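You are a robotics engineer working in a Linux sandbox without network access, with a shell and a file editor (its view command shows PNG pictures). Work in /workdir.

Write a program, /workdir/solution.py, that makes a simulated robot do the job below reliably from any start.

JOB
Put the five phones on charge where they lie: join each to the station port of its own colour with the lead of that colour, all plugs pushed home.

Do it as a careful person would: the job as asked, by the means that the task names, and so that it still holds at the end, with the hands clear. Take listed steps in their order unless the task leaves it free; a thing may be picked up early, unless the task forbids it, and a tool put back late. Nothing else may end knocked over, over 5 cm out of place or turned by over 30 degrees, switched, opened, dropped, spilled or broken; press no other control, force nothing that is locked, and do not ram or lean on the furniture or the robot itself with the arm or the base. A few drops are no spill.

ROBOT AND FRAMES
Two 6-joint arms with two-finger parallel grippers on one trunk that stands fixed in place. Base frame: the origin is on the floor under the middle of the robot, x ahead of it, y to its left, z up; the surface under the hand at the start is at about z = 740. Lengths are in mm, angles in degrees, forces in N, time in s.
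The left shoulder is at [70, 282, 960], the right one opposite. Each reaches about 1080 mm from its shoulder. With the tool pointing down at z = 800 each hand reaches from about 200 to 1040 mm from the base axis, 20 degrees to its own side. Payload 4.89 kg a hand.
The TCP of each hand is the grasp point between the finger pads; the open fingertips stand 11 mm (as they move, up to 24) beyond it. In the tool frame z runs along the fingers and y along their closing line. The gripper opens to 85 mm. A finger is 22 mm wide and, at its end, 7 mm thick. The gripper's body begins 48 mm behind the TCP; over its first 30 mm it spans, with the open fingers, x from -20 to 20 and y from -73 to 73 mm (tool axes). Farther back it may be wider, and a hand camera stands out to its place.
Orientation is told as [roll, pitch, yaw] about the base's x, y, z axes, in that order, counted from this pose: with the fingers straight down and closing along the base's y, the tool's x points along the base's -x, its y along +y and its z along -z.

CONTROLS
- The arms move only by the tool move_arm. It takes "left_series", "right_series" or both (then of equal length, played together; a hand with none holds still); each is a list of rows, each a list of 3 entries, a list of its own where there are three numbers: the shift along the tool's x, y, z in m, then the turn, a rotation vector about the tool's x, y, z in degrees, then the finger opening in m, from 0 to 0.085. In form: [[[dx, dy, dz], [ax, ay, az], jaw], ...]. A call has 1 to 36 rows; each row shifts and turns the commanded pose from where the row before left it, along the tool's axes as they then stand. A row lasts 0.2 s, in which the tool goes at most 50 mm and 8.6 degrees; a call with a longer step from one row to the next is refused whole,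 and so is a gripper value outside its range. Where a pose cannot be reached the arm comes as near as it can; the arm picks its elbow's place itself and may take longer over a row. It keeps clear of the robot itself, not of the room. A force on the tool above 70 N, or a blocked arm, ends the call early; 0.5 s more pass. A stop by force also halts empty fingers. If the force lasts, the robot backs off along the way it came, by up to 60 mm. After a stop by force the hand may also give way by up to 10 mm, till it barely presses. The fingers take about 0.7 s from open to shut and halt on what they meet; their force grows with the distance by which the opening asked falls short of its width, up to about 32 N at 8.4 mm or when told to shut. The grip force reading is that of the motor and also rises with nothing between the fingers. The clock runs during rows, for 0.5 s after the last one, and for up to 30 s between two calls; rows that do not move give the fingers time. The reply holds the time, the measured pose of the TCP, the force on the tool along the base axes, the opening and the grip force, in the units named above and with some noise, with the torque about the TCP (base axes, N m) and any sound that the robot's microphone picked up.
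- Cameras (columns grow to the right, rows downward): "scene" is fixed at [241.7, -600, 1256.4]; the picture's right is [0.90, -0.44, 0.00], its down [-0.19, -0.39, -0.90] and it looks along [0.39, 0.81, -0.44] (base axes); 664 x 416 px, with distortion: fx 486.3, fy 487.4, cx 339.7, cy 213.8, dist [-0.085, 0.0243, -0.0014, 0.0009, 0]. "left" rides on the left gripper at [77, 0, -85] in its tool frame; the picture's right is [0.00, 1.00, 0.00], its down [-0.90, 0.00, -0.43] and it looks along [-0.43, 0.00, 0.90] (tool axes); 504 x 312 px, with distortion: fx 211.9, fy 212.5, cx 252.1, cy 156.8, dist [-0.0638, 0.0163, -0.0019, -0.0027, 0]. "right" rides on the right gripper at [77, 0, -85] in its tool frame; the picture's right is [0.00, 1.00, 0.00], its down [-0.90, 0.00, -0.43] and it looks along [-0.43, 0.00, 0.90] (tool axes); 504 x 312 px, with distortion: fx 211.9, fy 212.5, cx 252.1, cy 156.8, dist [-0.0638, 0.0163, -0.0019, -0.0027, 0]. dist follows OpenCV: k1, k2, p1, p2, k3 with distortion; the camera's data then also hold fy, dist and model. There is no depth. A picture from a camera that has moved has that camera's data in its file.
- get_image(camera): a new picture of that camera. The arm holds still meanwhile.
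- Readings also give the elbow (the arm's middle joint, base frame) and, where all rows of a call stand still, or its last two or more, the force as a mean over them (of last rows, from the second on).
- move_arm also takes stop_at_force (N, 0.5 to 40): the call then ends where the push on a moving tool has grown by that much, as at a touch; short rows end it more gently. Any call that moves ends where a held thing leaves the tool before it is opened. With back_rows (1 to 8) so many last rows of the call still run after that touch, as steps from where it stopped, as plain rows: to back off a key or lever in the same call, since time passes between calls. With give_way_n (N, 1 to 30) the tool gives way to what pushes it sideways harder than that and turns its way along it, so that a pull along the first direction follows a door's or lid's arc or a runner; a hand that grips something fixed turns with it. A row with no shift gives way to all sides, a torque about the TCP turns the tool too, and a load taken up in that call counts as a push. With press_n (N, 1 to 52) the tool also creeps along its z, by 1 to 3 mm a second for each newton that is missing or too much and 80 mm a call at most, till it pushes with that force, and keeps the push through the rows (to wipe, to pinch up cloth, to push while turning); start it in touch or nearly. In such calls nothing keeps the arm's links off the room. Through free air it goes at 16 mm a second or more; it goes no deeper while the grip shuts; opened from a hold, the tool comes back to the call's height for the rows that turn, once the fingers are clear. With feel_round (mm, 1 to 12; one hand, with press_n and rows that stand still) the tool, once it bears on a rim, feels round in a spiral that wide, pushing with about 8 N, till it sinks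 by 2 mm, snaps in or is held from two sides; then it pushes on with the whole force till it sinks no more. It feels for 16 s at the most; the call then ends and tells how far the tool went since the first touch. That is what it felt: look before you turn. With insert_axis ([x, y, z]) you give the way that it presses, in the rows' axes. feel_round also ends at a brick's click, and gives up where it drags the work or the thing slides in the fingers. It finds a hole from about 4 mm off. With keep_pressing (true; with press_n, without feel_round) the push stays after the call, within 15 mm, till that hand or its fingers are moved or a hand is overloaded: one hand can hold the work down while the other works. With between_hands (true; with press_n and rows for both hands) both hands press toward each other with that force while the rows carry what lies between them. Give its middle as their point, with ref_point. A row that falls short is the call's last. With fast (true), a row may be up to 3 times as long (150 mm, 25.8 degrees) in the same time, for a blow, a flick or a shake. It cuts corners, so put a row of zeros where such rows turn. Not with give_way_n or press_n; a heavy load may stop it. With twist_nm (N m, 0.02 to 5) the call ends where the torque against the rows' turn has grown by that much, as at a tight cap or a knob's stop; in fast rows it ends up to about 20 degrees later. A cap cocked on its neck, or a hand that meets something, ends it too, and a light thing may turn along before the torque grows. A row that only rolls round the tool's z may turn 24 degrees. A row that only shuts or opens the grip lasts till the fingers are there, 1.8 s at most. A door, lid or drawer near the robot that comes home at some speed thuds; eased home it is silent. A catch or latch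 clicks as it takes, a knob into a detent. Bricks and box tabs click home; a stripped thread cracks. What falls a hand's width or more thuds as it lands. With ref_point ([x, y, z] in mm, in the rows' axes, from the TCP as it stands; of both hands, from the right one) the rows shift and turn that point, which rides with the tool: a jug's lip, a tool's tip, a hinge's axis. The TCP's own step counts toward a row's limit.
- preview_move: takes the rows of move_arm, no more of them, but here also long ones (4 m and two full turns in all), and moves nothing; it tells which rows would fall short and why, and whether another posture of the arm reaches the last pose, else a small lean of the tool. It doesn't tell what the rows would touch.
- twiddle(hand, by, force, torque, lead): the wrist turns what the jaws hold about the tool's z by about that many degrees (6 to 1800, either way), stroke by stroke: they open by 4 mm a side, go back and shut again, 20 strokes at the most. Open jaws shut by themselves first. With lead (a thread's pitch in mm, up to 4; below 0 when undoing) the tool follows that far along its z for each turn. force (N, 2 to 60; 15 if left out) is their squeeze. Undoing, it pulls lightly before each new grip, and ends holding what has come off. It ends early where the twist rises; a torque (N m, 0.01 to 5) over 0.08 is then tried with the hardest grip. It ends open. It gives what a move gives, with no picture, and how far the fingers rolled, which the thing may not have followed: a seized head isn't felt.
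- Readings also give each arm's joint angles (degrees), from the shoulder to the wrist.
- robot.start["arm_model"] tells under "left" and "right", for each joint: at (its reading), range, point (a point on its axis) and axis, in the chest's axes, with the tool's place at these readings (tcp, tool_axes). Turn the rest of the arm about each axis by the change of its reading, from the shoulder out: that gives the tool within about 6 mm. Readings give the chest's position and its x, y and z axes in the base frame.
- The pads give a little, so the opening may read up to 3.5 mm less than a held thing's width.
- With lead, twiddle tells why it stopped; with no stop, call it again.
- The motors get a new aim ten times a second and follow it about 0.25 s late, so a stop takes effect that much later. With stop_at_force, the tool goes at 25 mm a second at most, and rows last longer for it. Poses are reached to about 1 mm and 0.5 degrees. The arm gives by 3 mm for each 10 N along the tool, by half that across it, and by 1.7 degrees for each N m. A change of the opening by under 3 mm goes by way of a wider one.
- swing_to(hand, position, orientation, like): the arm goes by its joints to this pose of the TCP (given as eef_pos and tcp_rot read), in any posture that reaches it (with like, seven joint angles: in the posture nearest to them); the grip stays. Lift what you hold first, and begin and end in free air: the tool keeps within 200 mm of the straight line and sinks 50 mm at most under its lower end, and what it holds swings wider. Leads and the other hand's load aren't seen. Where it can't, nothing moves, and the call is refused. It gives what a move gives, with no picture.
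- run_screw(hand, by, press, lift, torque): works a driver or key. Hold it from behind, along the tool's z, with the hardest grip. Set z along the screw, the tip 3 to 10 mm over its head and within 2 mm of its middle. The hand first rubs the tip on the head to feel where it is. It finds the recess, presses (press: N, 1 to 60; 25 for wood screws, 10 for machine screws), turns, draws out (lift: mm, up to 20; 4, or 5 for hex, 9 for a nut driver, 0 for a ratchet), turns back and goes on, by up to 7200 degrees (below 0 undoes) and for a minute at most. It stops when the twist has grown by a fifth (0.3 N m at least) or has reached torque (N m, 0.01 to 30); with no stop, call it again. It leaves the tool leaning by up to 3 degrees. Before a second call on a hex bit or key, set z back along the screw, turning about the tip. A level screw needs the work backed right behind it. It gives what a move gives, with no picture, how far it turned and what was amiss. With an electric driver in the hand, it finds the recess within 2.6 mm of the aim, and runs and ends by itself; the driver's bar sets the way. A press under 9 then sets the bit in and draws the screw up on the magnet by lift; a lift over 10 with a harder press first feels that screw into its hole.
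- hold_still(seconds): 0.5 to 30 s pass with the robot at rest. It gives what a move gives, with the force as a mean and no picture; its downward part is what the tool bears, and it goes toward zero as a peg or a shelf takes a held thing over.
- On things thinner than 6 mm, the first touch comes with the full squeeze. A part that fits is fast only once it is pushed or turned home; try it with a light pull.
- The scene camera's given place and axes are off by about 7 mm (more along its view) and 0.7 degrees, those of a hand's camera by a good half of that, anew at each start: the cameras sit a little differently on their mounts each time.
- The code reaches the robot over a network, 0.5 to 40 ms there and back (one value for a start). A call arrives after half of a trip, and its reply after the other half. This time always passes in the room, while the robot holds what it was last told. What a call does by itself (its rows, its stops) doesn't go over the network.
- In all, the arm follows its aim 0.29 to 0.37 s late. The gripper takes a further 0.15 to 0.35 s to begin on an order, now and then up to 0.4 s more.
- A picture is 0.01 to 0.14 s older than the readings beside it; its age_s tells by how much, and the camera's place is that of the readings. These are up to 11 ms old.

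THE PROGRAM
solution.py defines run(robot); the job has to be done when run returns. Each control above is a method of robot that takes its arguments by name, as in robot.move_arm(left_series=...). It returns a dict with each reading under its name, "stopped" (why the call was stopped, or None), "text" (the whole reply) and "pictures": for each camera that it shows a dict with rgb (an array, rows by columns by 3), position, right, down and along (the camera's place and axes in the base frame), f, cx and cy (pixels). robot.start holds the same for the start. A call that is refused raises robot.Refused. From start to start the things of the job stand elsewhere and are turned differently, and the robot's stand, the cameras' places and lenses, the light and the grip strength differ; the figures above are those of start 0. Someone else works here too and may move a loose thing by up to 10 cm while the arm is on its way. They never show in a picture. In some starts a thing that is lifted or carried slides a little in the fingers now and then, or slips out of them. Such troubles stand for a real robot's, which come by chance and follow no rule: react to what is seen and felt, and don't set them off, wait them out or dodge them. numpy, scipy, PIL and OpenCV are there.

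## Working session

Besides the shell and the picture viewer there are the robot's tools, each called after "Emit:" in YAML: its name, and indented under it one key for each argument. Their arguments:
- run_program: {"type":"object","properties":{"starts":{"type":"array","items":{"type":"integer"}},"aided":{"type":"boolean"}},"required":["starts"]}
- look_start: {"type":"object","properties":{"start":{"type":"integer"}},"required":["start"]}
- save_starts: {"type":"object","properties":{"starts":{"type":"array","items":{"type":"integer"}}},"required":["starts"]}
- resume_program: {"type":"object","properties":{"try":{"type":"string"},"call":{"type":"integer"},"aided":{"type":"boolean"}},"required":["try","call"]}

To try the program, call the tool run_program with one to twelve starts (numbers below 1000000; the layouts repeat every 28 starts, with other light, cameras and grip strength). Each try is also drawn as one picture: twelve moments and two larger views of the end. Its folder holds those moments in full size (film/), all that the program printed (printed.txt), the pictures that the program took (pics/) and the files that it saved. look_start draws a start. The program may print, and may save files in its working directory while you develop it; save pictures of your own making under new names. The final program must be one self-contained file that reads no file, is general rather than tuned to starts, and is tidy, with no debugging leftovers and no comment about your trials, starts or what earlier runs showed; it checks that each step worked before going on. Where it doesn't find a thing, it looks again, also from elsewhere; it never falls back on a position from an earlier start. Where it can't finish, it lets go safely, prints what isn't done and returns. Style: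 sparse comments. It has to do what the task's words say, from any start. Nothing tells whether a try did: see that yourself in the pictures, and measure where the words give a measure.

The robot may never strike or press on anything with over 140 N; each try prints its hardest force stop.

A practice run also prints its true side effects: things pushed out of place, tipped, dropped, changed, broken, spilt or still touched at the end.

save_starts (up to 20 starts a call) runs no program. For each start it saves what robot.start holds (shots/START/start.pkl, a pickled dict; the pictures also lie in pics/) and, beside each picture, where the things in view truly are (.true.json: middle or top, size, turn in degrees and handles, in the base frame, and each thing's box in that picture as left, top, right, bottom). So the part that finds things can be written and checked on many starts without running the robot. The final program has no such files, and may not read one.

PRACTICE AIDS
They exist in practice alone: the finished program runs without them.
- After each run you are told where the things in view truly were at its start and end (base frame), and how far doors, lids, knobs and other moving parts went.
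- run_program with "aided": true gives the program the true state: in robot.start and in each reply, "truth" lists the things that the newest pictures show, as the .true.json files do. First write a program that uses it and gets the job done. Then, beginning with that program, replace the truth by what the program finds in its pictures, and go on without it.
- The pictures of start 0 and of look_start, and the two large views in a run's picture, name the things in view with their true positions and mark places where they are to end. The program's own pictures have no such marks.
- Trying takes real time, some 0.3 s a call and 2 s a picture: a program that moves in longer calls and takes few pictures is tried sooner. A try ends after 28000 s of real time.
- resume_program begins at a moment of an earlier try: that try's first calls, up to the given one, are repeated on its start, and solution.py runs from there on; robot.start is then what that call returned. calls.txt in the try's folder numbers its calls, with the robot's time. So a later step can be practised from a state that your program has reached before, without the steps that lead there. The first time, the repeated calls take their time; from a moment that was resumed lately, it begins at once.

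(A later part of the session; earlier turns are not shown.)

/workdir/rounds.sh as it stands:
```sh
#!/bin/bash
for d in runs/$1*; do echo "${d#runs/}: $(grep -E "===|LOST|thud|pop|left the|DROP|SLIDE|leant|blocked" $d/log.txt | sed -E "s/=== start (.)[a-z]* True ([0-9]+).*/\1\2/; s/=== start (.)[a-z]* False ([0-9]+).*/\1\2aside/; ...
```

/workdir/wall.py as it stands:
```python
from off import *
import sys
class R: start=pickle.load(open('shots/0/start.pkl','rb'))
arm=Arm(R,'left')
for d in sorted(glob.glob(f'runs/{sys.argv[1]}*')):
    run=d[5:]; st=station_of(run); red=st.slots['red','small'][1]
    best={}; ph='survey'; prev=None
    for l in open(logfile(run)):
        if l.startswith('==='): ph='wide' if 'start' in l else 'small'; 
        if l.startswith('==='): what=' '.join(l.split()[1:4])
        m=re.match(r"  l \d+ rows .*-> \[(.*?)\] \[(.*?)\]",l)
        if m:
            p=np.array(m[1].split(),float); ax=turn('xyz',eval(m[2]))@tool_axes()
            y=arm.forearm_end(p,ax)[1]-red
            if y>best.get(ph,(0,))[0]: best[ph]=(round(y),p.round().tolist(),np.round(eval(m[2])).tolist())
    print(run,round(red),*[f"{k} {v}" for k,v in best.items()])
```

Emit:
run_program:
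  starts: [28,29,30,31,32,33,34,35,36,37,38,39]

```text
start 28: the program ran to its end; ended at 572 s after 313 calls; force stops 0; side effects: none; picture: runs/019_start28/film.png
truly, at the start (base frame, mm): red charging lead middle [566.0, 271.0, 742.0]; small red plug middle [627.0, 342.0, 744.0], turned -57.0 degrees; wide red plug middle [656.0, 296.0, 744.0], turned -57.0 degrees; green charging lead middle [565.0, 170.0, 742.0]; small green plug middle [656.0, 194.0, 744.0], turned -92.0 degrees; wide green plug middle [654.0, 140.0, 744.0], turned -92.0 degrees; yellow charging lead middle [609.0, 25.0, 742.0]; small yellow plug middle [668.0, 98.0, 744.0], turned -56.0 degrees; wide yellow plug middle [699.0, 53.0, 744.0], turned -57.0 degrees; orange charging lead middle [536.0, -16.0, 743.0]; small orange plug middle [628.0, -26.0, 745.0], turned -115.0 degrees; wide orange plug middle [610.0, -78.0, 744.0], turned -113.0 degrees; blue charging lead middle [567.0, -114.0, 742.0]; small blue plug middle [660.0, -128.0, 744.0], turned -115.0 degrees; wide blue plug middle [637.0, -177.0, 744.0], turned -115.0 degrees; orange cased phone middle [787.0, -142.0, 809.0], turned -90.0 degrees
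truly, at the end (base frame, mm): red charging lead middle [626.0, 260.0, 773.0]; small red plug middle [699.0, 353.0, 809.0], turned -90.0 degrees; wide red plug middle [707.0, 168.0, 772.0], turned -90.0 degrees; green charging lead middle [617.0, 75.0, 768.0]; small green plug middle [698.0, 106.0, 809.0], turned -90.0 degrees; wide green plug middle [707.0, 44.0, 772.0], turned -90.0 degrees; yellow charging lead middle [627.0, 257.0, 768.0]; small yellow plug middle [698.0, 230.0, 809.0], turned -90.0 degrees; wide yellow plug middle [707.0, 292.0, 772.0], turned -90.0 degrees; orange charging lead middle [627.0, -110.0, 768.0]; small orange plug middle [698.0, -142.0, 808.0], turned -91.0 degrees; wide orange plug middle [707.0, -80.0, 772.0], turned -90.0 degrees; blue charging lead middle [626.0, -112.0, 769.0]; small blue plug middle [698.0, -19.0, 807.0], turned -89.0 degrees; wide blue plug middle [707.0, -204.0, 772.0], turned -90.0 degrees; purple phone body middle [613.0, -429.0, 754.0], turned -92.0 degrees
All five phones are on charge.

start 29: the program ran to its end; ended at 495 s after 271 calls; force stops 0; side effects: none; picture: runs/019_start29/film.png
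truly, at the start (base frame, mm): red charging lead middle [672.0, 345.0, 742.0]; small red plug middle [762.0, 372.0, 744.0], turned -90.0 degrees; wide red plug middle [762.0, 318.0, 744.0], turned -90.0 degrees; green charging lead middle [687.0, 217.0, 742.0]; small green plug middle [775.0, 252.0, 744.0], turned -84.0 degrees; wide green plug middle [779.0, 198.0, 744.0], turned -84.0 degrees; yellow charging lead middle [654.0, 126.0, 742.0]; small yellow plug middle [748.0, 132.0, 744.0], turned -103.0 degrees; wide yellow plug middle [735.0, 80.0, 744.0], turned -103.0 degrees; orange charging lead middle [679.0, 6.0, 742.0]; small orange plug middle [770.0, -16.0, 744.0], turned -120.0 degrees; wide orange plug middle [743.0, -62.0, 744.0], turned -120.0 degrees; blue charging lead middle [711.0, -143.0, 742.0]; small blue plug middle [802.0, -168.0, 744.0], turned -122.0 degrees; wide blue plug middle [772.0, -214.0, 744.0], turned -122.0 degrees; red cased phone middle [887.0, 354.0, 809.0], turned -90.0 degrees
truly, at the end (base frame, mm): red charging lead middle [726.0, 261.0, 773.0]; small red plug middle [798.0, 354.0, 809.0], turned -90.0 degrees; wide red plug middle [807.0, 168.0, 772.0], turned -90.0 degrees; green charging lead middle [717.0, 76.0, 768.0]; small green plug middle [798.0, 106.0, 809.0], turned -90.0 degrees; wide green plug middle [807.0, 44.0, 772.0], turned -90.0 degrees; yellow charging lead middle [727.0, 258.0, 768.0]; small yellow plug middle [798.0, 230.0, 809.0], turned -90.0 degrees; wide yellow plug middle [807.0, 292.0, 772.0], turned -90.0 degrees; orange charging lead middle [727.0, -109.0, 769.0]; small orange plug middle [798.0, -141.0, 808.0], turned -90.0 degrees; wide orange plug middle [807.0, -80.0, 773.0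], turned -89.0 degrees; blue charging lead middle [727.0, -110.0, 771.0]; small blue plug middle [798.0, -17.0, 809.0], turned -90.0 degrees; wide blue plug middle [807.0, -204.0, 772.0], turned -90.0 degrees; purple phone body middle [713.0, -429.0, 754.0], turned -92.0 degrees
All five phones are on charge.

start 30: the program ran to its end; ended at 568 s after 302 calls; force stops 0; side effects: none; picture: runs/019_start30/film.png
truly, at the start (base frame, mm): red charging lead middle [669.0, 427.0, 742.0]; small red plug middle [762.0, 410.0, 744.0], turned -117.0 degrees; wide red plug middle [737.0, 362.0, 744.0], turned -117.0 degrees; green charging lead middle [657.0, 261.0, 742.0]; small green plug middle [747.0, 288.0, 744.0], turned -89.0 degrees; wide green plug middle [747.0, 234.0, 744.0], turned -89.0 degrees; yellow charging lead middle [700.0, 111.0, 742.0]; small yellow plug middle [778.0, 164.0, 744.0], turned -72.0 degrees; wide yellow plug middle [794.0, 112.0, 744.0], turned -72.0 degrees; orange charging lead middle [639.0, -24.0, 743.0]; small orange plug middle [718.0, 29.0, 744.0], turned -71.0 degrees; wide orange plug middle [725.0, -10.0, 745.0], turned -60.0 degrees; blue charging lead middle [703.0, -83.0, 744.0]; small blue plug middle [792.0, -73.0, 744.0], turned -103.0 degrees; wide blue plug middle [790.0, -129.0, 744.0], turned -102.0 degrees; orange cased phone middle [887.0, -92.0, 809.0], turned -90.0 degrees
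truly, at the end (base frame, mm): red charging lead middle [726.0, 310.0, 772.0]; small red plug middle [798.0, 403.0, 808.0], turned -90.0 degrees; wide red plug middle [807.0, 218.0, 772.0], turned -90.0 degrees; green charging lead middle [717.0, 125.0, 769.0]; small green plug middle [798.0, 155.0, 809.0], turned -90.0 degrees; wide green plug middle [807.0, 94.0, 773.0], turned -90.0 degrees; yellow charging lead middle [727.0, 310.0, 769.0]; small yellow plug middle [798.0, 280.0, 809.0], turned -90.0 degrees; wide yellow plug middle [807.0, 342.0, 772.0], turned -90.0 degrees; orange charging lead middle [727.0, -62.0, 769.0]; small orange plug middle [798.0, -92.0, 809.0], turned -90.0 degrees; wide orange plug middle [807.0, -31.0, 772.0], turned -90.0 degrees; blue charging lead middle [726.0, -61.0, 772.0]; small blue plug middle [798.0, 32.0, 809.0], turned -90.0 degrees; wide blue plug middle [807.0, -154.0, 772.0], turned -90.0 degrees; purple phone body middle [713.0, -379.0, 754.0], turned -92.0 degrees
All five phones are on charge.

start 31: the program ran to its end; ended at 572 s after 312 calls; force stops 0; side effects: none; picture: runs/019_start31/film.png
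truly, at the start (base frame, mm): red charging lead middle [686.0, 284.0, 742.0]; small red plug middle [753.0, 355.0, 744.0], turned -59.0 degrees; wide red plug middle [772.0, 306.0, 744.0], turned -59.0 degrees; green charging lead middle [675.0, 178.0, 742.0]; small green plug middle [757.0, 203.0, 744.0], turned -91.0 degrees; wide green plug middle [770.0, 172.0, 744.0], turned -83.0 degrees; yellow charging lead middle [692.0, 75.0, 742.0]; small yellow plug middle [786.0, 86.0, 744.0], turned -100.0 degrees; wide yellow plug middle [776.0, 33.0, 744.0], turned -100.0 degrees; orange charging lead middle [637.0, -55.0, 742.0]; small orange plug middle [723.0, -16.0, 744.0], turned -82.0 degrees; wide orange plug middle [730.0, -69.0, 744.0], turned -82.0 degrees; blue charging lead middle [674.0, -183.0, 742.0]; small blue plug middle [760.0, -147.0, 744.0], turned -84.0 degrees; wide blue plug middle [766.0, -201.0, 744.0], turned -84.0 degrees; orange cased phone middle [887.0, -142.0, 809.0], turned -90.0 degrees
truly, at the end (base frame, mm): red charging lead middle [726.0, 260.0, 770.0]; small red plug middle [798.0, 354.0, 808.0], turned -90.0 degrees; wide red plug middle [807.0, 168.0, 772.0], turned -90.0 degrees; green charging lead middle [717.0, 75.0, 767.0]; small green plug middle [798.0, 106.0, 809.0], turned -90.0 degrees; wide green plug middle [807.0, 44.0, 772.0], turned -90.0 degrees; yellow charging lead middle [727.0, 258.0, 768.0]; small yellow plug middle [798.0, 230.0, 809.0], turned -90.0 degrees; wide yellow plug middle [807.0, 292.0, 772.0], turned -90.0 degrees; orange charging lead middle [727.0, -112.0, 767.0]; small orange plug middle [798.0, -142.0, 808.0], turned -90.0 degrees; wide orange plug middle [807.0, -80.0, 772.0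], turned -90.0 degrees; blue charging lead middle [726.0, -111.0, 772.0]; small blue plug middle [798.0, -18.0, 809.0], turned -90.0 degrees; wide blue plug middle [807.0, -204.0, 772.0], turned -90.0 degrees; purple phone body middle [713.0, -429.0, 754.0], turned -92.0 degrees
All five phones are on charge.

start 32: the program ran to its end; ended at 505 s after 281 calls; force stops 0; side effects: none; picture: runs/019_start32/film.png
truly, at the start (base frame, mm): red charging lead middle [752.0, 441.0, 742.0]; small red plug middle [845.0, 426.0, 744.0], turned -116.0 degrees; wide red plug middle [821.0, 377.0, 744.0], turned -116.0 degrees; green charging lead middle [701.0, 264.0, 742.0]; small green plug middle [788.0, 301.0, 744.0], turned -84.0 degrees; wide green plug middle [793.0, 247.0, 744.0], turned -84.0 degrees; yellow charging lead middle [708.0, 150.0, 742.0]; small yellow plug middle [792.0, 173.0, 744.0], turned -79.0 degrees; wide yellow plug middle [802.0, 120.0, 744.0], turned -79.0 degrees; orange charging lead middle [670.0, 44.0, 742.0]; small orange plug middle [736.0, 108.0, 744.0], turned -61.0 degrees; wide orange plug middle [763.0, 66.0, 744.0], turned -64.0 degrees; blue charging lead middle [631.0, -87.0, 742.0]; small blue plug middle [699.0, -44.0, 744.0], turned -77.0 degrees; wide blue plug middle [729.0, -66.0, 744.0], turned -70.0 degrees; orange cased phone middle [937.0, -42.0, 809.0], turned -90.0 degrees
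truly, at the end (base frame, mm): red charging lead middle [776.0, 360.0, 769.0]; small red plug middle [848.0, 453.0, 808.0], turned -89.0 degrees; wide red plug middle [857.0, 268.0, 772.0], turned -90.0 degrees; green charging lead middle [767.0, 175.0, 768.0]; small green plug middle [848.0, 206.0, 809.0], turned -90.0 degrees; wide green plug middle [857.0, 144.0, 772.0], turned -90.0 degrees; yellow charging lead middle [777.0, 366.0, 768.0]; small yellow plug middle [848.0, 330.0, 809.0], turned -90.0 degrees; wide yellow plug middle [857.0, 392.0, 772.0], turned -90.0 degrees; orange charging lead middle [777.0, -12.0, 769.0]; small orange plug middle [848.0, -42.0, 809.0], turned -90.0 degrees; wide orange plug middle [857.0, 20.0, 772.0], turned -90.0 degrees; blue charging lead middle [776.0, -12.0, 773.0]; small blue plug middle [848.0, 82.0, 809.0], turned -90.0 degrees; wide blue plug middle [857.0, -104.0, 772.0], turned -90.0 degrees; purple phone body middle [763.0, -329.0, 754.0], turned -92.0 degrees
All five phones are on charge.

start 33: the program ran to its end; ended at 539 s after 290 calls; force stops 0; side effects: none; picture: runs/019_start33/film.png
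truly, at the start (base frame, mm): red charging lead middle [600.0, 292.0, 742.0]; small red plug middle [683.0, 336.0, 744.0], turned -79.0 degrees; wide red plug middle [693.0, 283.0, 744.0], turned -79.0 degrees; green charging lead middle [638.0, 168.0, 742.0]; small green plug middle [729.0, 194.0, 744.0], turned -90.0 degrees; wide green plug middle [728.0, 140.0, 744.0], turned -90.0 degrees; yellow charging lead middle [575.0, 62.0, 742.0]; small yellow plug middle [655.0, 113.0, 744.0], turned -74.0 degrees; wide yellow plug middle [669.0, 61.0, 744.0], turned -74.0 degrees; orange charging lead middle [568.0, -8.0, 744.0]; small orange plug middle [660.0, -22.0, 744.0], turned -117.0 degrees; wide orange plug middle [639.0, -72.0, 744.0], turned -116.0 degrees; blue charging lead middle [634.0, -193.0, 742.0]; small blue plug middle [725.0, -167.0, 744.0], turned -90.0 degrees; wide blue plug middle [723.0, -221.0, 744.0], turned -90.0 degrees; orange cased phone middle [837.0, -142.0, 809.0], turned -90.0 degrees
truly, at the end (base frame, mm): red charging lead middle [676.0, 261.0, 772.0]; small red plug middle [749.0, 354.0, 809.0], turned -90.0 degrees; wide red plug middle [757.0, 168.0, 772.0], turned -90.0 degrees; green charging lead middle [667.0, 74.0, 767.0]; small green plug middle [748.0, 106.0, 809.0], turned -90.0 degrees; wide green plug middle [757.0, 44.0, 771.0], turned -90.0 degrees; yellow charging lead middle [677.0, 260.0, 769.0]; small yellow plug middle [748.0, 230.0, 809.0], turned -90.0 degrees; wide yellow plug middle [757.0, 292.0, 772.0], turned -90.0 degrees; orange charging lead middle [677.0, -115.0, 767.0]; small orange plug middle [748.0, -142.0, 809.0], turned -90.0 degrees; wide orange plug middle [757.0, -80.0, 771.0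], turned -90.0 degrees; blue charging lead middle [676.0, -112.0, 773.0]; small blue plug middle [748.0, -18.0, 809.0], turned -90.0 degrees; wide blue plug middle [757.0, -204.0, 772.0], turned -90.0 degrees; purple phone body middle [663.0, -429.0, 754.0], turned -92.0 degrees
All five phones are on charge.

start 34: the program ran to its end; ended at 493 s after 268 calls; force stops 0; side effects: none; picture: runs/019_start34/film.png
truly, at the start (base frame, mm): red charging lead middle [639.0, 368.0, 742.0]; small red plug middle [731.0, 388.0, 744.0], turned -94.0 degrees; wide red plug middle [727.0, 334.0, 744.0], turned -94.0 degrees; green charging lead middle [609.0, 268.0, 742.0]; small green plug middle [702.0, 284.0, 744.0], turned -96.0 degrees; wide green plug middle [695.0, 231.0, 744.0], turned -96.0 degrees; yellow charging lead middle [605.0, 172.0, 742.0]; small yellow plug middle [697.0, 192.0, 744.0], turned -94.0 degrees; wide yellow plug middle [692.0, 139.0, 744.0], turned -94.0 degrees; orange charging lead middle [597.0, 8.0, 742.0]; small orange plug middle [691.0, 17.0, 744.0], turned -101.0 degrees; wide orange plug middle [680.0, -36.0, 744.0], turned -101.0 degrees; blue charging lead middle [607.0, -139.0, 742.0]; small blue plug middle [701.0, -141.0, 744.0], turned -107.0 degrees; wide blue plug middle [684.0, -192.0, 744.0], turned -107.0 degrees; red cased phone middle [838.0, 404.0, 809.0], turned -90.0 degrees
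truly, at the end (base frame, mm): red charging lead middle [676.0, 310.0, 773.0]; small red plug middle [749.0, 404.0, 809.0], turned -90.0 degrees; wide red plug middle [757.0, 218.0, 772.0], turned -90.0 degrees; green charging lead middle [667.0, 126.0, 768.0]; small green plug middle [748.0, 156.0, 809.0], turned -90.0 degrees; wide green plug middle [757.0, 94.0, 772.0], turned -90.0 degrees; yellow charging lead middle [677.0, 307.0, 768.0]; small yellow plug middle [748.0, 280.0, 809.0], turned -90.0 degrees; wide yellow plug middle [757.0, 342.0, 772.0], turned -90.0 degrees; orange charging lead middle [677.0, -62.0, 769.0]; small orange plug middle [748.0, -92.0, 809.0], turned -90.0 degrees; wide orange plug middle [757.0, -30.0, 772.0], turned -90.0 degrees; blue charging lead middle [676.0, -61.0, 773.0]; small blue plug middle [748.0, 32.0, 809.0], turned -90.0 degrees; wide blue plug middle [757.0, -154.0, 772.0], turned -90.0 degrees; purple phone body middle [663.0, -379.0, 754.0], turned -92.0 degrees
All five phones are on charge.

start 35: the program ran to its end; ended at 548 s after 302 calls; force stops 0; side effects: none; picture: runs/019_start35/film.png
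truly, at the start (base frame, mm): red charging lead middle [584.0, 362.0, 742.0]; small red plug middle [678.0, 353.0, 744.0], turned -112.0 degrees; wide red plug middle [657.0, 303.0, 744.0], turned -112.0 degrees; green charging lead middle [624.0, 162.0, 743.0]; small green plug middle [724.0, 200.0, 744.0], turned -78.0 degrees; wide green plug middle [704.0, 124.0, 745.0], turned -93.0 degrees; yellow charging lead middle [608.0, 78.0, 742.0]; small yellow plug middle [681.0, 145.0, 744.0], turned -64.0 degrees; wide yellow plug middle [698.0, 89.0, 744.0], turned -63.0 degrees; orange charging lead middle [555.0, 14.0, 743.0]; small orange plug middle [646.0, 13.0, 745.0], turned -107.0 degrees; wide orange plug middle [637.0, -32.0, 744.0], turned -105.0 degrees; blue charging lead middle [645.0, -84.0, 742.0]; small blue plug middle [741.0, -98.0, 744.0], turned -121.0 degrees; wide blue plug middle [712.0, -144.0, 744.0], turned -121.0 degrees; red cased phone middle [838.0, 354.0, 809.0], turned -90.0 degrees
truly, at the end (base frame, mm): red charging lead middle [676.0, 261.0, 772.0]; small red plug middle [748.0, 354.0, 809.0], turned -90.0 degrees; wide red plug middle [757.0, 168.0, 772.0], turned -91.0 degrees; green charging lead middle [667.0, 76.0, 768.0]; small green plug middle [748.0, 105.0, 809.0], turned -90.0 degrees; wide green plug middle [757.0, 44.0, 772.0], turned -90.0 degrees; yellow charging lead middle [677.0, 260.0, 769.0]; small yellow plug middle [748.0, 230.0, 809.0], turned -90.0 degrees; wide yellow plug middle [757.0, 292.0, 772.0], turned -90.0 degrees; orange charging lead middle [677.0, -111.0, 769.0]; small orange plug middle [748.0, -142.0, 809.0], turned -90.0 degrees; wide orange plug middle [757.0, -80.0, 772.0],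 turned -90.0 degrees; blue charging lead middle [676.0, -114.0, 772.0]; small blue plug middle [748.0, -18.0, 809.0], turned -90.0 degrees; wide blue plug middle [757.0, -204.0, 771.0], turned -90.0 degrees; purple phone body middle [663.0, -429.0, 754.0], turned -92.0 degrees
All five phones are on charge.

start 36: the program ran to its end; ended at 564 s after 315 calls; force stops 0; side effects: none; picture: runs/019_start36/film.png
truly, at the start (base frame, mm): red charging lead middle [591.0, 325.0, 742.0]; small red plug middle [652.0, 396.0, 744.0], turned -56.0 degrees; wide red plug middle [680.0, 351.0, 744.0], turned -58.0 degrees; green charging lead middle [600.0, 273.0, 744.0]; small green plug middle [689.0, 293.0, 745.0], turned -96.0 degrees; wide green plug middle [690.0, 244.0, 744.0], turned -92.0 degrees; yellow charging lead middle [521.0, 140.0, 742.0]; small yellow plug middle [605.0, 182.0, 744.0], turned -80.0 degrees; wide yellow plug middle [614.0, 129.0, 744.0], turned -80.0 degrees; orange charging lead middle [533.0, -62.0, 743.0]; small orange plug middle [602.0, 2.0, 744.0], turned -63.0 degrees; wide orange plug middle [624.0, -44.0, 745.0], turned -62.0 degrees; blue charging lead middle [606.0, -106.0, 742.0]; small blue plug middle [695.0, -90.0, 744.0], turned -99.0 degrees; wide blue plug middle [695.0, -146.0, 744.0], turned -97.0 degrees; orange cased phone middle [787.0, -92.0, 809.0], turned -90.0 degrees
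truly, at the end (base frame, mm): red charging lead middle [626.0, 310.0, 773.0]; small red plug middle [699.0, 404.0, 809.0], turned -90.0 degrees; wide red plug middle [707.0, 218.0, 772.0], turned -90.0 degrees; green charging lead middle [617.0, 125.0, 768.0]; small green plug middle [698.0, 156.0, 809.0], turned -90.0 degrees; wide green plug middle [707.0, 94.0, 772.0], turned -90.0 degrees; yellow charging lead middle [627.0, 306.0, 768.0]; small yellow plug middle [698.0, 280.0, 809.0], turned -90.0 degrees; wide yellow plug middle [707.0, 342.0, 772.0], turned -90.0 degrees; orange charging lead middle [627.0, -63.0, 768.0]; small orange plug middle [698.0, -92.0, 809.0], turned -90.0 degrees; wide orange plug middle [707.0, -30.0, 772.0], turned -90.0 degrees; blue charging lead middle [626.0, -61.0, 770.0]; small blue plug middle [698.0, 32.0, 808.0], turned -90.0 degrees; wide blue plug middle [707.0, -154.0, 772.0], turned -90.0 degrees; purple phone body middle [613.0, -379.0, 754.0], turned -92.0 degrees
All five phones are on charge.

start 37: the program ran to its end; ended at 522 s after 289 calls; force stops 0; side effects: none; picture: runs/019_start37/film.png
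truly, at the start (base frame, mm): red charging lead middle [617.0, 326.0, 742.0]; small red plug middle [712.0, 327.0, 744.0], turned -106.0 degrees; wide red plug middle [696.0, 275.0, 744.0], turned -106.0 degrees; green charging lead middle [575.0, 163.0, 742.0]; small green plug middle [660.0, 206.0, 744.0], turned -78.0 degrees; wide green plug middle [667.0, 152.0, 744.0], turned -79.0 degrees; yellow charging lead middle [654.0, 146.0, 744.0]; small yellow plug middle [739.0, 181.0, 744.0], turned -84.0 degrees; wide yellow plug middle [747.0, 129.0, 745.0], turned -85.0 degrees; orange charging lead middle [648.0, 96.0, 744.0]; small orange plug middle [740.0, 75.0, 744.0], turned -119.0 degrees; wide orange plug middle [713.0, 29.0, 744.0], turned -119.0 degrees; blue charging lead middle [619.0, -35.0, 742.0]; small blue plug middle [709.0, -62.0, 744.0], turned -123.0 degrees; wide blue plug middle [679.0, -107.0, 744.0], turned -123.0 degrees; orange cased phone middle [837.0, -142.0, 809.0], turned -90.0 degrees
truly, at the end (base frame, mm): red charging lead middle [676.0, 261.0, 772.0]; small red plug middle [749.0, 354.0, 809.0], turned -90.0 degrees; wide red plug middle [757.0, 168.0, 772.0], turned -90.0 degrees; green charging lead middle [667.0, 76.0, 768.0]; small green plug middle [748.0, 106.0, 809.0], turned -90.0 degrees; wide green plug middle [757.0, 44.0, 772.0], turned -90.0 degrees; yellow charging lead middle [677.0, 261.0, 769.0]; small yellow plug middle [748.0, 229.0, 809.0], turned -90.0 degrees; wide yellow plug middle [757.0, 292.0, 772.0], turned -90.0 degrees; orange charging lead middle [677.0, -110.0, 769.0]; small orange plug middle [748.0, -142.0, 809.0], turned -90.0 degrees; wide orange plug middle [757.0, -80.0, 772.0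], turned -90.0 degrees; blue charging lead middle [676.0, -111.0, 772.0]; small blue plug middle [748.0, -18.0, 809.0], turned -90.0 degrees; wide blue plug middle [757.0, -204.0, 772.0], turned -90.0 degrees; purple phone body middle [663.0, -429.0, 754.0], turned -92.0 degrees
All five phones are on charge.

start 38: the program ran to its end; ended at 529 s after 297 calls; force stops 0; side effects: none; picture: runs/019_start38/film.png
truly, at the start (base frame, mm): red charging lead middle [579.0, 291.0, 742.0]; small red plug middle [645.0, 359.0, 744.0], turned -61.0 degrees; wide red plug middle [671.0, 311.0, 744.0], turned -61.0 degrees; green charging lead middle [569.0, 236.0, 744.0]; small green plug middle [664.0, 240.0, 745.0], turned -102.0 degrees; wide green plug middle [649.0, 191.0, 744.0], turned -101.0 degrees; yellow charging lead middle [671.0, 167.0, 742.0]; small yellow plug middle [734.0, 236.0, 744.0], turned -104.0 degrees; wide yellow plug middle [720.0, 184.0, 744.0], turned -104.0 degrees; orange charging lead middle [600.0, -6.0, 742.0]; small orange plug middle [686.0, 33.0, 744.0], turned -82.0 degrees; wide orange plug middle [692.0, -21.0, 744.0], turned -82.0 degrees; blue charging lead middle [577.0, -211.0, 742.0]; small blue plug middle [652.0, -155.0, 744.0], turned -69.0 degrees; wide blue plug middle [670.0, -206.0, 744.0], turned -69.0 degrees; red cased phone middle [837.0, 354.0, 809.0], turned -90.0 degrees
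truly, at the end (base frame, mm): red charging lead middle [678.0, 258.0, 771.0]; small red plug middle [748.0, 354.0, 809.0], turned -90.0 degrees; wide red plug middle [757.0, 168.0, 772.0], turned -90.0 degrees; green charging lead middle [667.0, 76.0, 768.0]; small green plug middle [748.0, 106.0, 809.0], turned -90.0 degrees; wide green plug middle [757.0, 44.0, 772.0], turned -90.0 degrees; yellow charging lead middle [730.0, 217.0, 768.0]; small yellow plug middle [748.0, 230.0, 809.0], turned -90.0 degrees; wide yellow plug middle [757.0, 292.0, 772.0], turned -90.0 degrees; orange charging lead middle [677.0, -112.0, 767.0]; small orange plug middle [748.0, -141.0, 808.0], turned -90.0 degrees; wide orange plug middle [757.0, -80.0, 772.0], turned -90.0 degrees; blue charging lead middle [676.0, -111.0, 771.0]; small blue plug middle [748.0, -18.0, 808.0], turned -90.0 degrees; purple phone body middle [663.0, -429.0, 754.0], turned -92.0 degrees; press pad middle [663.0, -581.0, 752.0], turned -88.0 degrees
All five phones are on charge.

start 39: the program ran to its end; ended at 601 s after 315 calls; force stops 0; side effects: none; picture: runs/019_start39/film.png
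truly, at the start (base frame, mm): red charging lead middle [700.0, 309.0, 742.0]; small red plug middle [777.0, 363.0, 744.0], turned -71.0 degrees; wide red plug middle [794.0, 312.0, 744.0], turned -71.0 degrees; green charging lead middle [702.0, 212.0, 742.0]; small green plug middle [796.0, 219.0, 744.0], turned -103.0 degrees; wide green plug middle [784.0, 166.0, 744.0], turned -103.0 degrees; yellow charging lead middle [745.0, 41.0, 743.0]; small yellow plug middle [824.0, 90.0, 744.0], turned -76.0 degrees; wide yellow plug middle [839.0, 38.0, 744.0], turned -76.0 degrees; orange charging lead middle [707.0, -7.0, 743.0]; small orange plug middle [799.0, -20.0, 745.0], turned -115.0 degrees; wide orange plug middle [778.0, -68.0, 744.0], turned -114.0 degrees; blue charging lead middle [653.0, -175.0, 742.0]; small blue plug middle [739.0, -138.0, 744.0], turned -83.0 degrees; wide blue plug middle [745.0, -192.0, 744.0], turned -83.0 degrees; red cased phone middle [938.0, 354.0, 809.0], turned -90.0 degrees
truly, at the end (base frame, mm): red charging lead middle [776.0, 260.0, 774.0]; small red plug middle [849.0, 353.0, 809.0], turned -90.0 degrees; wide red plug middle [857.0, 168.0, 772.0], turned -90.0 degrees; green charging lead middle [767.0, 75.0, 768.0]; small green plug middle [848.0, 106.0, 809.0], turned -90.0 degrees; wide green plug middle [857.0, 44.0, 772.0], turned -90.0 degrees; yellow charging lead middle [777.0, 256.0, 768.0]; small yellow plug middle [848.0, 230.0, 809.0], turned -90.0 degrees; wide yellow plug middle [857.0, 292.0, 772.0], turned -90.0 degrees; orange charging lead middle [769.0, -118.0, 768.0]; small orange plug middle [848.0, -142.0, 809.0], turned 90.0 degrees; wide orange plug middle [857.0, -80.0, 772.0],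 turned 90.0 degrees; blue charging lead middle [776.0, -112.0, 774.0]; small blue plug middle [848.0, -17.0, 809.0], turned -90.0 degrees; wide blue plug middle [857.0, -204.0, 772.0], turned -90.0 degrees; purple phone body middle [763.0, -429.0, 754.0], turned -92.0 degrees
All five phones are on charge.
```

```bash
cd /workdir && ./rounds.sh 019 && python3 wall.py 019 && python3 ins.py 019 | tail -30
```

```text
019_start28: b0 o0 g0aside r0 y0 g0 y1 Ys0 Rs0 Gs0 Os0 Bs0 
019_start29: b0 o0 y0aside g0 r0 y0 Ys0 Rs0 Gs0 Os0 Bs0 
019_start30: b0aside o0 b0 g0aside r0 y0 g0 Ys0 Rs0 Gs0 Os0 Bs0 
019_start31: b0 o0 g0aside r0 [left the] [LOST] r1 y0 r2 r3 g0 Ys0 Rs0 Gs0 Os0 Bs0 
019_start32: o0 b0 g0aside r0 y0 g0 Ys0 Rs0 Gs0 Os0 Bs0 
019_start33: b0 g0aside r0 o0aside y0 o0 g0 Ys0 Rs0 Gs0 Os0 Bs0 
019_start34: b0 o0 y0aside g0 r0 y0 Ys0 Rs0 Gs0 Os0 Bs0 
019_start35: b0 o0 r0aside y0 g0 r0 Ys0 Rs0 Gs0 Os0 Bs0 
019_start36: o0aside b0 o0 y0aside g0 r0 y0 Ys0 Rs0 Gs0 Os0 Bs0 
019_start37: b0 o0 r0aside y0 g0 r0 Ys0 Rs0 Gs0 Os0 Bs0 
019_start38: b0 [thud] [LOST] y0aside b1 o0 g0 r0 y0 Ys0 Rs0 Gs0 Os0 Bs0 
019_start39: b0 g0aside r0 y0 o0 g0 o1 Ys0 Rs0 Gs0 Os0 Bs0 
019_start28 354 survey (151, [500.0, 402.0, 1029.0], [-0.0, 0.0, 0.0]) wide (149, [499.0, 400.0, 1030.0], [-0.0, -0.0, 0.0]) small (151, [500.0, 401.0, 1029.0], [-0.0, -1.0, -0.0])
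019_start29 355 survey (149, [498.0, 400.0, 1030.0], [-0.0, -0.0, 0.0]) wide (149, [501.0, 400.0, 1029.0], [-0.0, -0.0, 0.0]) small (152, [610.0, 392.0, 846.0], [0.0, 10.0, 0.0])
019_start30 404 survey (104, [757.0, 288.0, 869.0], [-34.0, -26.0, 16.0]) wide (136, [701.0, 415.0, 1108.0], [0.0, -10.0, -26.0]) small (142, [612.0, 442.0, 847.0], [0.0, 11.0, 0.0])
019_start31 354 survey (147, [498.0, 397.0, 1025.0], [-0.0, -0.0, -0.0]) wide (151, [501.0, 402.0, 1027.0], [-0.0, 0.0, -0.0]) small (154, [611.0, 394.0, 845.0], [-0.0, 11.0, 0.0])
019_start32 454 survey (86, [803.0, 430.0, 864.0], [-0.0, -44.0, 0.0]) wide (121, [608.0, 476.0, 1105.0], [0.0, -10.0, -20.0]) small (162, [719.0, 523.0, 847.0], [0.0, 11.0, 0.0])
019_start33 355 survey (149, [500.0, 401.0, 1030.0], [0.0, -0.0, 0.0]) wide (150, [501.0, 401.0, 1029.0], [-0.0, -0.0, -0.0]) small (150, [559.0, 392.0, 846.0], [-0.0, 11.0, 0.0])
019_start34 404 survey (104, [708.0, 291.0, 871.0], [-34.0, -26.0, 16.0]) wide (125, [509.0, 428.0, 1105.0], [0.0, -10.0, -20.0]) small (137, [561.0, 441.0, 846.0], [0.0, 10.0, 0.0])
019_start35 354 survey (148, [503.0, 396.0, 1027.0], [-0.0, -0.0, 0.0]) wide (151, [500.0, 401.0, 1032.0], [-0.0, 0.0, 0.0]) small (152, [510.0, 415.0, 766.0], [-0.0, -4.0, 124.0])
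019_start36 405 survey (101, [664.0, 290.0, 870.0], [-34.0, -26.0, 16.0]) wide (116, [457.0, 429.0, 1104.0], [0.0, -10.0, -20.0]) small (135, [510.0, 442.0, 845.0], [-0.0, 10.0, -0.0])
019_start37 354 survey (150, [499.0, 400.0, 1030.0], [-0.0, -0.0, 0.0]) wide (149, [500.0, 400.0, 1029.0], [0.0, -0.0, 0.0]) small (151, [507.0, 414.0, 765.0], [-0.0, -4.0, 130.0])
019_start38 355 survey (149, [500.0, 400.0, 1032.0], [-0.0, -0.0, 0.0]) wide (150, [499.0, 401.0, 1029.0], [-0.0, -0.0, 0.0]) small (149, [498.0, 402.0, 1030.0], [0.0, -0.0, 0.0])
019_start39 354 survey (150, [501.0, 401.0, 1030.0], [0.0, -0.0, -0.0]) wide (150, [500.0, 400.0, 1027.0], [-0.0, -0.0, -0.0]) small (154, [660.0, 391.0, 846.0], [-0.0, 11.0, 0.0])
wide l 40 first [ 2.78 -0.03 -0.21] [0.67 0.37 0.55] last [ 9.09  0.06 -0.23] [0.46 0.3  0.44] F [-14.14   1.06   1.71] [0.36 0.9  0.82]
wide r 20 first [ 2.87  0.19 -0.09] [0.44 0.27 0.38] last [ 9.15  0.22 -0.12] [0.3  0.32 0.34] F [-14.12  -1.11   2.01] [0.37 1.3  1.08]
small l 38 first [ 2.15 -0.1  -0.38] [0.63 0.37 0.33] last [ 7.48 -0.32 -0.51] [0.65 0.3  0.2 ] F [-14.53   0.39   1.04] [0.35 0.95 1.  ]
small r 22 first [ 2.15  0.15 -0.41] [1.38 0.28 0.53] last [ 7.59 -0.05 -0.62] [1.49 0.44 0.36] F [-14.29  -1.64   0.91] [0.73 1.03 1.39]
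019_start28 ('orange', 'small') r True 7[-0.6  0.1 -0.2] 7[ 0.3  0.3 -1.2] 12f[ 4.3  0.5 -1.8] 15[ 4.6  0.8 -1.5]
019_start28 ('blue', 'small') r True 7[0.6 0.  0.8] 7[0.6 0.  0.8] 7[1.1 0.3 0.5] 7[1.5 0.4 0.6] 12f[ 3.  -0.9  2.3] 15[5.8 0.  0.1]
019_start36 ('blue', 'small') r True 7[ 3.1  0.9 -0.2] 15[ 3.3  1.4 -1.5] 19[ 3.4  1.6 -1.9] 7[ 3.8 -0.2 -0.8] 15[ 9.  -0.5 -0.9] 15[ 9.2 -0.5 -0.8]
019_start39 ('orange', 'small') r True 7[0.4 0.1 0.6] 7[1.1 0.1 0.5] 7[ 1.4  0.3 -0.3] 7[ 1.4  0.3 -0.3] 12f[ 5.3  0.9 -0.8] 15[ 5.4  0.9 -0.9]
120
```

View /workdir/runs/019_start38/film.png

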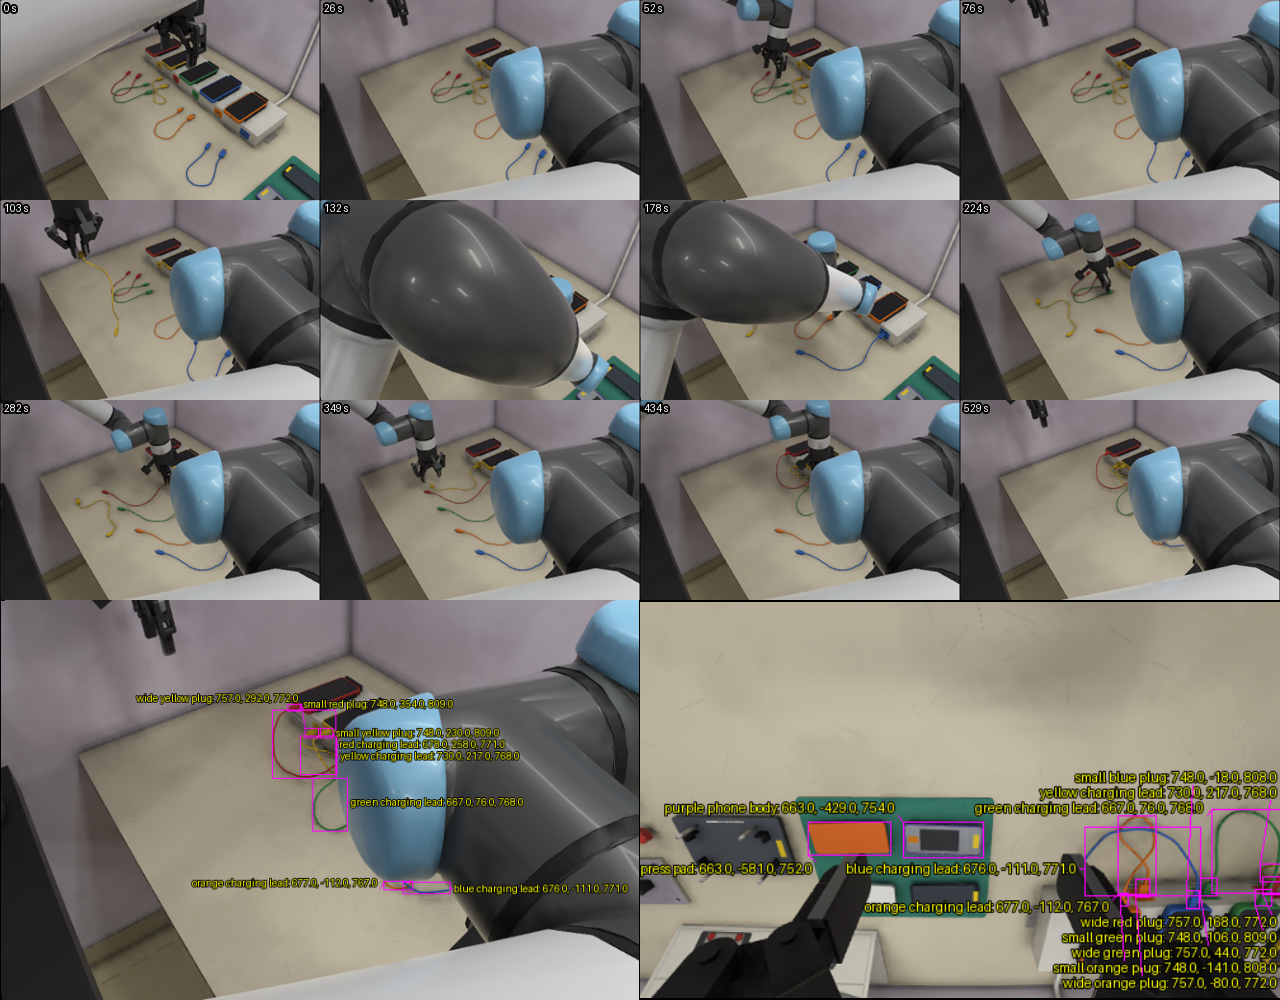

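```bash
cd /workdir && grep -n -B14 -A12 -E "thud|left the" runs/019_start38/log.txt | cut -c1-260 | head -70; echo ------; grep -n -B14 -A60 -E "thud|left the" runs/019_start31/log.txt | cut -c1-240 | head -130
```

```text
65-  r 10 rows  -> [ 729.5 -208.   846. ] [0.0, 10.8, 0.2] F[ 0.1  0.  -0.3] w85.2 t57.6  
66-  shot 18 right 
67-    spot <blue wide [ 670.2 -204.8  744.2] h20.5 p0.0 r0.0 m0.010>
68-    spot <blue small [ 653.1 -153.6  744.2] h21.4 p0.0 r0.0 m0.019>
69-grasp <blue wide [ 670.2 -204.8  744.2] h20.5 p0.0 r0.0 m0.010> (10, 8.0, 4.5, False, True) 0.0
70-  r 8 rows  -> [ 654.1 -210.3  804.6] [0.0, -10.1, 20.2] F[1.1 0.4 0.3] w60.1 t61.1  
71-  shot 19 right 
72-close <blue wide [ 670.  -204.5  744.3] h20.6 p-2.2 r0.6 m0.016> over -0.3
73-  r 7 rows  -> [ 657.  -209.4  786.4] [0.1, -10.0, 20.7] F[ 0.33  0.13 -0.13] w23.8 t63.6  
74-  r 4 rows {'stop_at_force': 4} -> [ 660.4 -207.   765.9] [0.1, -10.0, 20.7] F[-0.1  0.6 -0.4] w23.8 t65.0  
75-  r 3 rows  -> [ 660.5 -206.9  766.7] [0.1, -10.1, 20.7] F[-0.05  0.19  0.83] w16.4 t66.6  
76-gripped 16.4 short 0.4
77-  shot 20 right 
78-in hand [-0.13  1.    0.  ] 0.040067767110851873
79:  r 15 rows  -> [ 647.4 -170.3 1033.7] [0.1, -10.0, 20.7] F[ 0.4 -0.5 -0.3] w0.0 t70.1 stopped in row 14 (right hand): the held thing left the tool; the commanded heard: thud
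80-LOST ('blue', 'wide')
81-  r 2 rows  -> [ 647.7 -170.4 1033.3] [0.1, -10.1, 20.7] F[0.26 0.23 0.17] w14.0 t71.5  
82-  r 2 rows  -> [ 643.  -171.4 1062.8] [0.1, -10.1, 20.7] F[ 0.4 -0.7  0.4] w14.0 t72.6  
83-  r 7 rows  -> [ 499.1 -401.1 1028.2] [0.2, -0.3, 0.0] F[ 0.3 -0.9 -0.6] w85.2 t75.6  
84-  l 9 rows  -> [ 647.4   73.1 1023.1] [-0.1, 9.4, 0.1] F[0.1 0.1 0.2] w85.2 t78.1  
85-  shot 21 left 
86-  l 8 rows  -> [605.1 265.3 825. ] [-0.3, 16.2, 0.1] F[0.7 0.7 0.1] w85.2 t80.7  
87-  shot 22 left 
88-blockers {'yellow': {'green', 'red'}, 'red': {'green', 'yellow'}, 'green': {'orange'}, 'orange': {'blue'}, 'blue': set()} harm {('red', 'green'): 0, ('green', 'red'): 31} cost 8
89-=== start yellow False 0 t 81
90-  l 8 rows  -> [781.4 182.4 845.5] [0.0, 11.2, 0.1] F[-0.2  0.4  0.4] w85.2 t83.3  
91-  shot 23 left 
------
166-  l 9 rows  -> [830.  305.6 849.6] [-0.1, 10.7, 0.1] F[-0.5 -0.5  0.6] w84.9 t191.0  
167-  shot 30 left 
168-    spot <red wide [772.1 305.9 744.2] h31.6 p0.0 r0.0 m0.010>
169-    spot <red small [754.3 355.6 744.2] h31.2 p0.0 r0.0 m0.014>
170-grasp <red wide [772.1 305.9 744.2] h31.6 p0.0 r0.0 m0.010> (10, 8.0, 4.5, False, True) 0.0
171-  l 10 rows  -> [757.4 297.8 804.8] [0.1, -10.0, 31.6] F[ 0.1 -0.2 -0.4] w60.1 t195.3  
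172-  shot 31 left 
173-close <red wide [771.9 306.  745. ] h31.3 p-2.0 r0.2 m0.013> over 0.4
174-  l 7 rows  -> [759.4 298.6 787.4] [0.1, -10.0, 31.5] F[ 0.01  0.02 -0.34] w24.9 t197.8  
175-  l 4 rows {'stop_at_force': 4} -> [762.8 300.7 766.6] [0.1, -10.0, 31.6] F[-0.4  0.9  0.4] w24.9 t199.3  
176-  l 3 rows  -> [762.8 300.7 766.7] [0.1, -10.0, 31.6] F[ 0.21  0.   -0.11] w16.4 t200.9  
177-gripped 16.4 short 0.4
178-  shot 32 left 
179-in hand [0.63 0.14 0.  ] 0.01334288511568171
180:  l 15 rows  -> [ 720.1  336.3 1007.1] [0.0, -10.1, 31.5] F[ 1.3  1.1 -1.3] w0.1 t204.1 stopped in row 13 (left hand): the held thing left the tool; the commanded  
181-LOST ('red', 'wide')
182-  l 2 rows  -> [ 719.4  334.1 1008.8] [-0.1, -10.3, 31.5] F[0.07 0.04 0.05] w13.8 t205.6  
183-  l 2 rows  -> [ 712.8  332.4 1039.6] [-0.1, -10.3, 31.5] F[-0.1 -1.   0. ] w13.8 t206.6  
184-  l 7 rows  -> [ 696.6   75.5 1022.2] [0.0, 9.0, -0.2] F[0.3 0.8 0.2] w84.8 t208.7  
185-  shot 33 left 
186-blockers {'yellow': {'red'}, 'red': set(), 'green': {'yellow'}} harm {} cost 0
187-=== start red True 1 t 209
188-  l 10 rows  -> [820.9 348.5 846.6] [0.0, 10.9, 0.0] F[-0.6 -0.1  0.8] w84.8 t211.8  
189-  shot 34 left 
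190-    spot <red wide [762.7 340.5 744.2] h45.5 p0.0 r0.0 m0.083>
191-grasp <red wide [762.7 340.5 744.2] h45.5 p0.0 r0.0 m0.083> (0, 26.0, 4.5, False, False) 0.0
192-  l 11 rows  -> [746.  321.7 804.4] [-0.3, 0.1, 45.7] F[-0.4 -0.3  0.1] w60.1 t216.3  
193-  shot 35 left 
194-close <red wide [762.7 340.6 744.5] h46.0 p1.4 r7.3 m0.087> over -0.7
195-  l 7 rows  -> [746.5 322.4 785.8] [-0.3, 0.1, 45.7] F[-0.29 -0.19  0.25] w24.6 t218.8  
196-  l 4 rows {'stop_at_force': 4} -> [746.5 323.1 764.9] [-0.3, 0.1, 45.7] F[-0.1  0.4  0.2] w24.6 t220.2  
197-  l 3 rows  -> [746.4 322.9 764.9] [0.0, -0.4, 45.7] F[-0.08  0.   -0.13] w6.0 t222.1  
198-gripped 6.0 short 0.1
199-  l 15 rows  -> [ 694.7  338.1 1105.4] [0.0, -0.3, 45.7] F[-0.7 -0.3 -0.3] w5.8 t225.7  
200-  l 14 rows  -> [ 543.4  258.1 1105.3] [0.0, -0.4, -19.8] F[-0.3  0.6  0.1] w5.8 t229.2  
201-  l 17 rows  -> [728.1 191.5 835.5] [0.0, -0.4, -19.7] F[ 0.3  0.5 -0.1] w5.8 t233.3  
202-  l 4 rows  -> [722.1 167.7 779. ] [0.0, -0.7, 0.0] F[ 0.3 -0.3  0.2] w5.8 t234.8  
203-  l 3 rows {'stop_at_force': 3} -> [720.5 167.9 766.2] [0.0, -0.7, -0.1] F[ 0.8  0.  -0.5] w5.8 t236.0  
204-  l 2 rows  -> [720.6 167.9 766.2] [0.1, -0.2, -0.1] F[0.03 0.23 0.08] w25.9 t237.5  
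205-  l 3 rows  -> [721.2 167.4 809.5] [0.1, -0.2, -0.1] F[0.4 0.3 0.4] w25.9 t238.7  
206-  l 8 rows  -> [ 696.2   73.6 1024.4] [-0.1, 9.0, -0.1] F[0.5 0.6 0.3] w85.1 t241.0  
207-  shot 36 left 
208-blockers {'yellow': set(), 'red': set(), 'green': {'yellow', 'red'}} harm {} cost 0
209-=== start yellow True 0 t 241
210-  l 7 rows  -> [828.1  36.9 846.3] [-0.1, 11.1, -0.1] F[0.6 0.8 0.5] w85.1 t243.4  
211-  shot 37 left 
212-    spot <yellow wide [775.2  33.5 744.2] h-10.0 p0.0 r0.0 m0.014>
213-    spot <yellow small [787.   86.2 744.2] h-9.5 p0.0 r0.0 m0.016>
214-grasp <yellow wide [775.2  33.5 744.2] h-10.0 p0.0 r0.0 m0.014> (10, 8.0, 4.5, False, True) 0.0
215-  l 8 rows  -> [761.3  36.7 803.7] [0.2, -9.8, -10.1] F[ 0.2  0.2 -0.7] w60.0 t247.0  
216-  shot 38 left 
217-close <yellow wide [775.1  33.6 745.2] h-10.2 p-1.1 r-0.2 m0.012> over 0.8
218-  l 7 rows  -> [762.1  35.3 786.4] [0.2, -9.8, -10.1] F[-0.12  0.   -0.14] w24.9 t249.5  
219-  l 4 rows {'stop_at_force': 4} -> [764.5  36.  767. ] [0.2, -9.8, -10.1] F[ 0.  -0.2 -0.5] w24.9 t251.0  
220-  l 3 rows  -> [764.5  36.  767.1] [0.2, -9.8, -10.1] F[-0.04 -0.08  0.2 ] w16.3 t252.6  
221-gripped 16.3 short 0.8
222-  shot 39 left 
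223-in hand [0.74 0.25 0.  ] 0.058338585653299455
224-  l 15 rows  -> [ 697.6   89.7 1108. ] [0.2, -9.8, -10.1] F[0.3 0.5 0.4] w16.3 t256.4  
225-  l 16 rows  -> [ 553.7  380.6 1106.4] [-0.1, -10.0, -20.1] F[ 0.   0.5 -0.3] w16.3 t260.3  
226-  l 17 rows  -> [737.9 311.6 837.5] [0.0, -10.0, -20.2] F[0.3 0.1 0.7] w16.3 t264.4  
227-  l 4 rows  -> [771.3 291.9 794.3] [0.0, -9.9, -0.2] F[-0.2  0.   0.2] w16.3 t266.0  
228-before insert
229-  l 7 rows  -> [783.8 292.  794.9] [0.0, -10.0, -0.2] F[-0.09 -0.21 -0.33] w16.3 t268.0  
230-  l 7 rows {'press_n': 7} -> [789.6 291.7 794.7] [0.1, -9.7, -0.1] F[-3.62  0.49  0.87] w16.3 t270.1  
231-    nose [ 2.99 -0.13 -0.31]
232-  l 8 rows {'press_n': 15} -> [795.6 291.9 794.9] [0.0, -9.5, -0.2] F[-8.68  0.12  2.08] w16.3 t272.3  heard: snap
233-    nose [ 8.91 -0.03 -0.22]
234-  l 8 rows {'press_n': 15} -> [795.8 291.9 795. ] [0.1, -9.2, -0.2] F[-14.17   0.7    2.54] w16.3 t274.6  
235-    nose [ 8.99  0.02 -0.3 ]
236-  l 2 rows  -> [795.8 291.9 795. ] [0.1, -9.2, -0.1] F[-0.1  -0.16 -0.15] w23.6 t276.4  
237-  l 3 rows  -> [792.7 292.7 839. ] [-0.1, -9.7, -0.1] F[ 0.  -0.8  0.4] w23.6 t277.7  
238-  l 9 rows  -> [ 695.8   73.3 1023.1] [0.0, 8.5, -0.1] F[0.8 0.9 0. ] w85.2 t280.1  
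239-  shot 40 left 
240-blockers {'red': set(), 'green': {'red'}} harm {} cost 0
```

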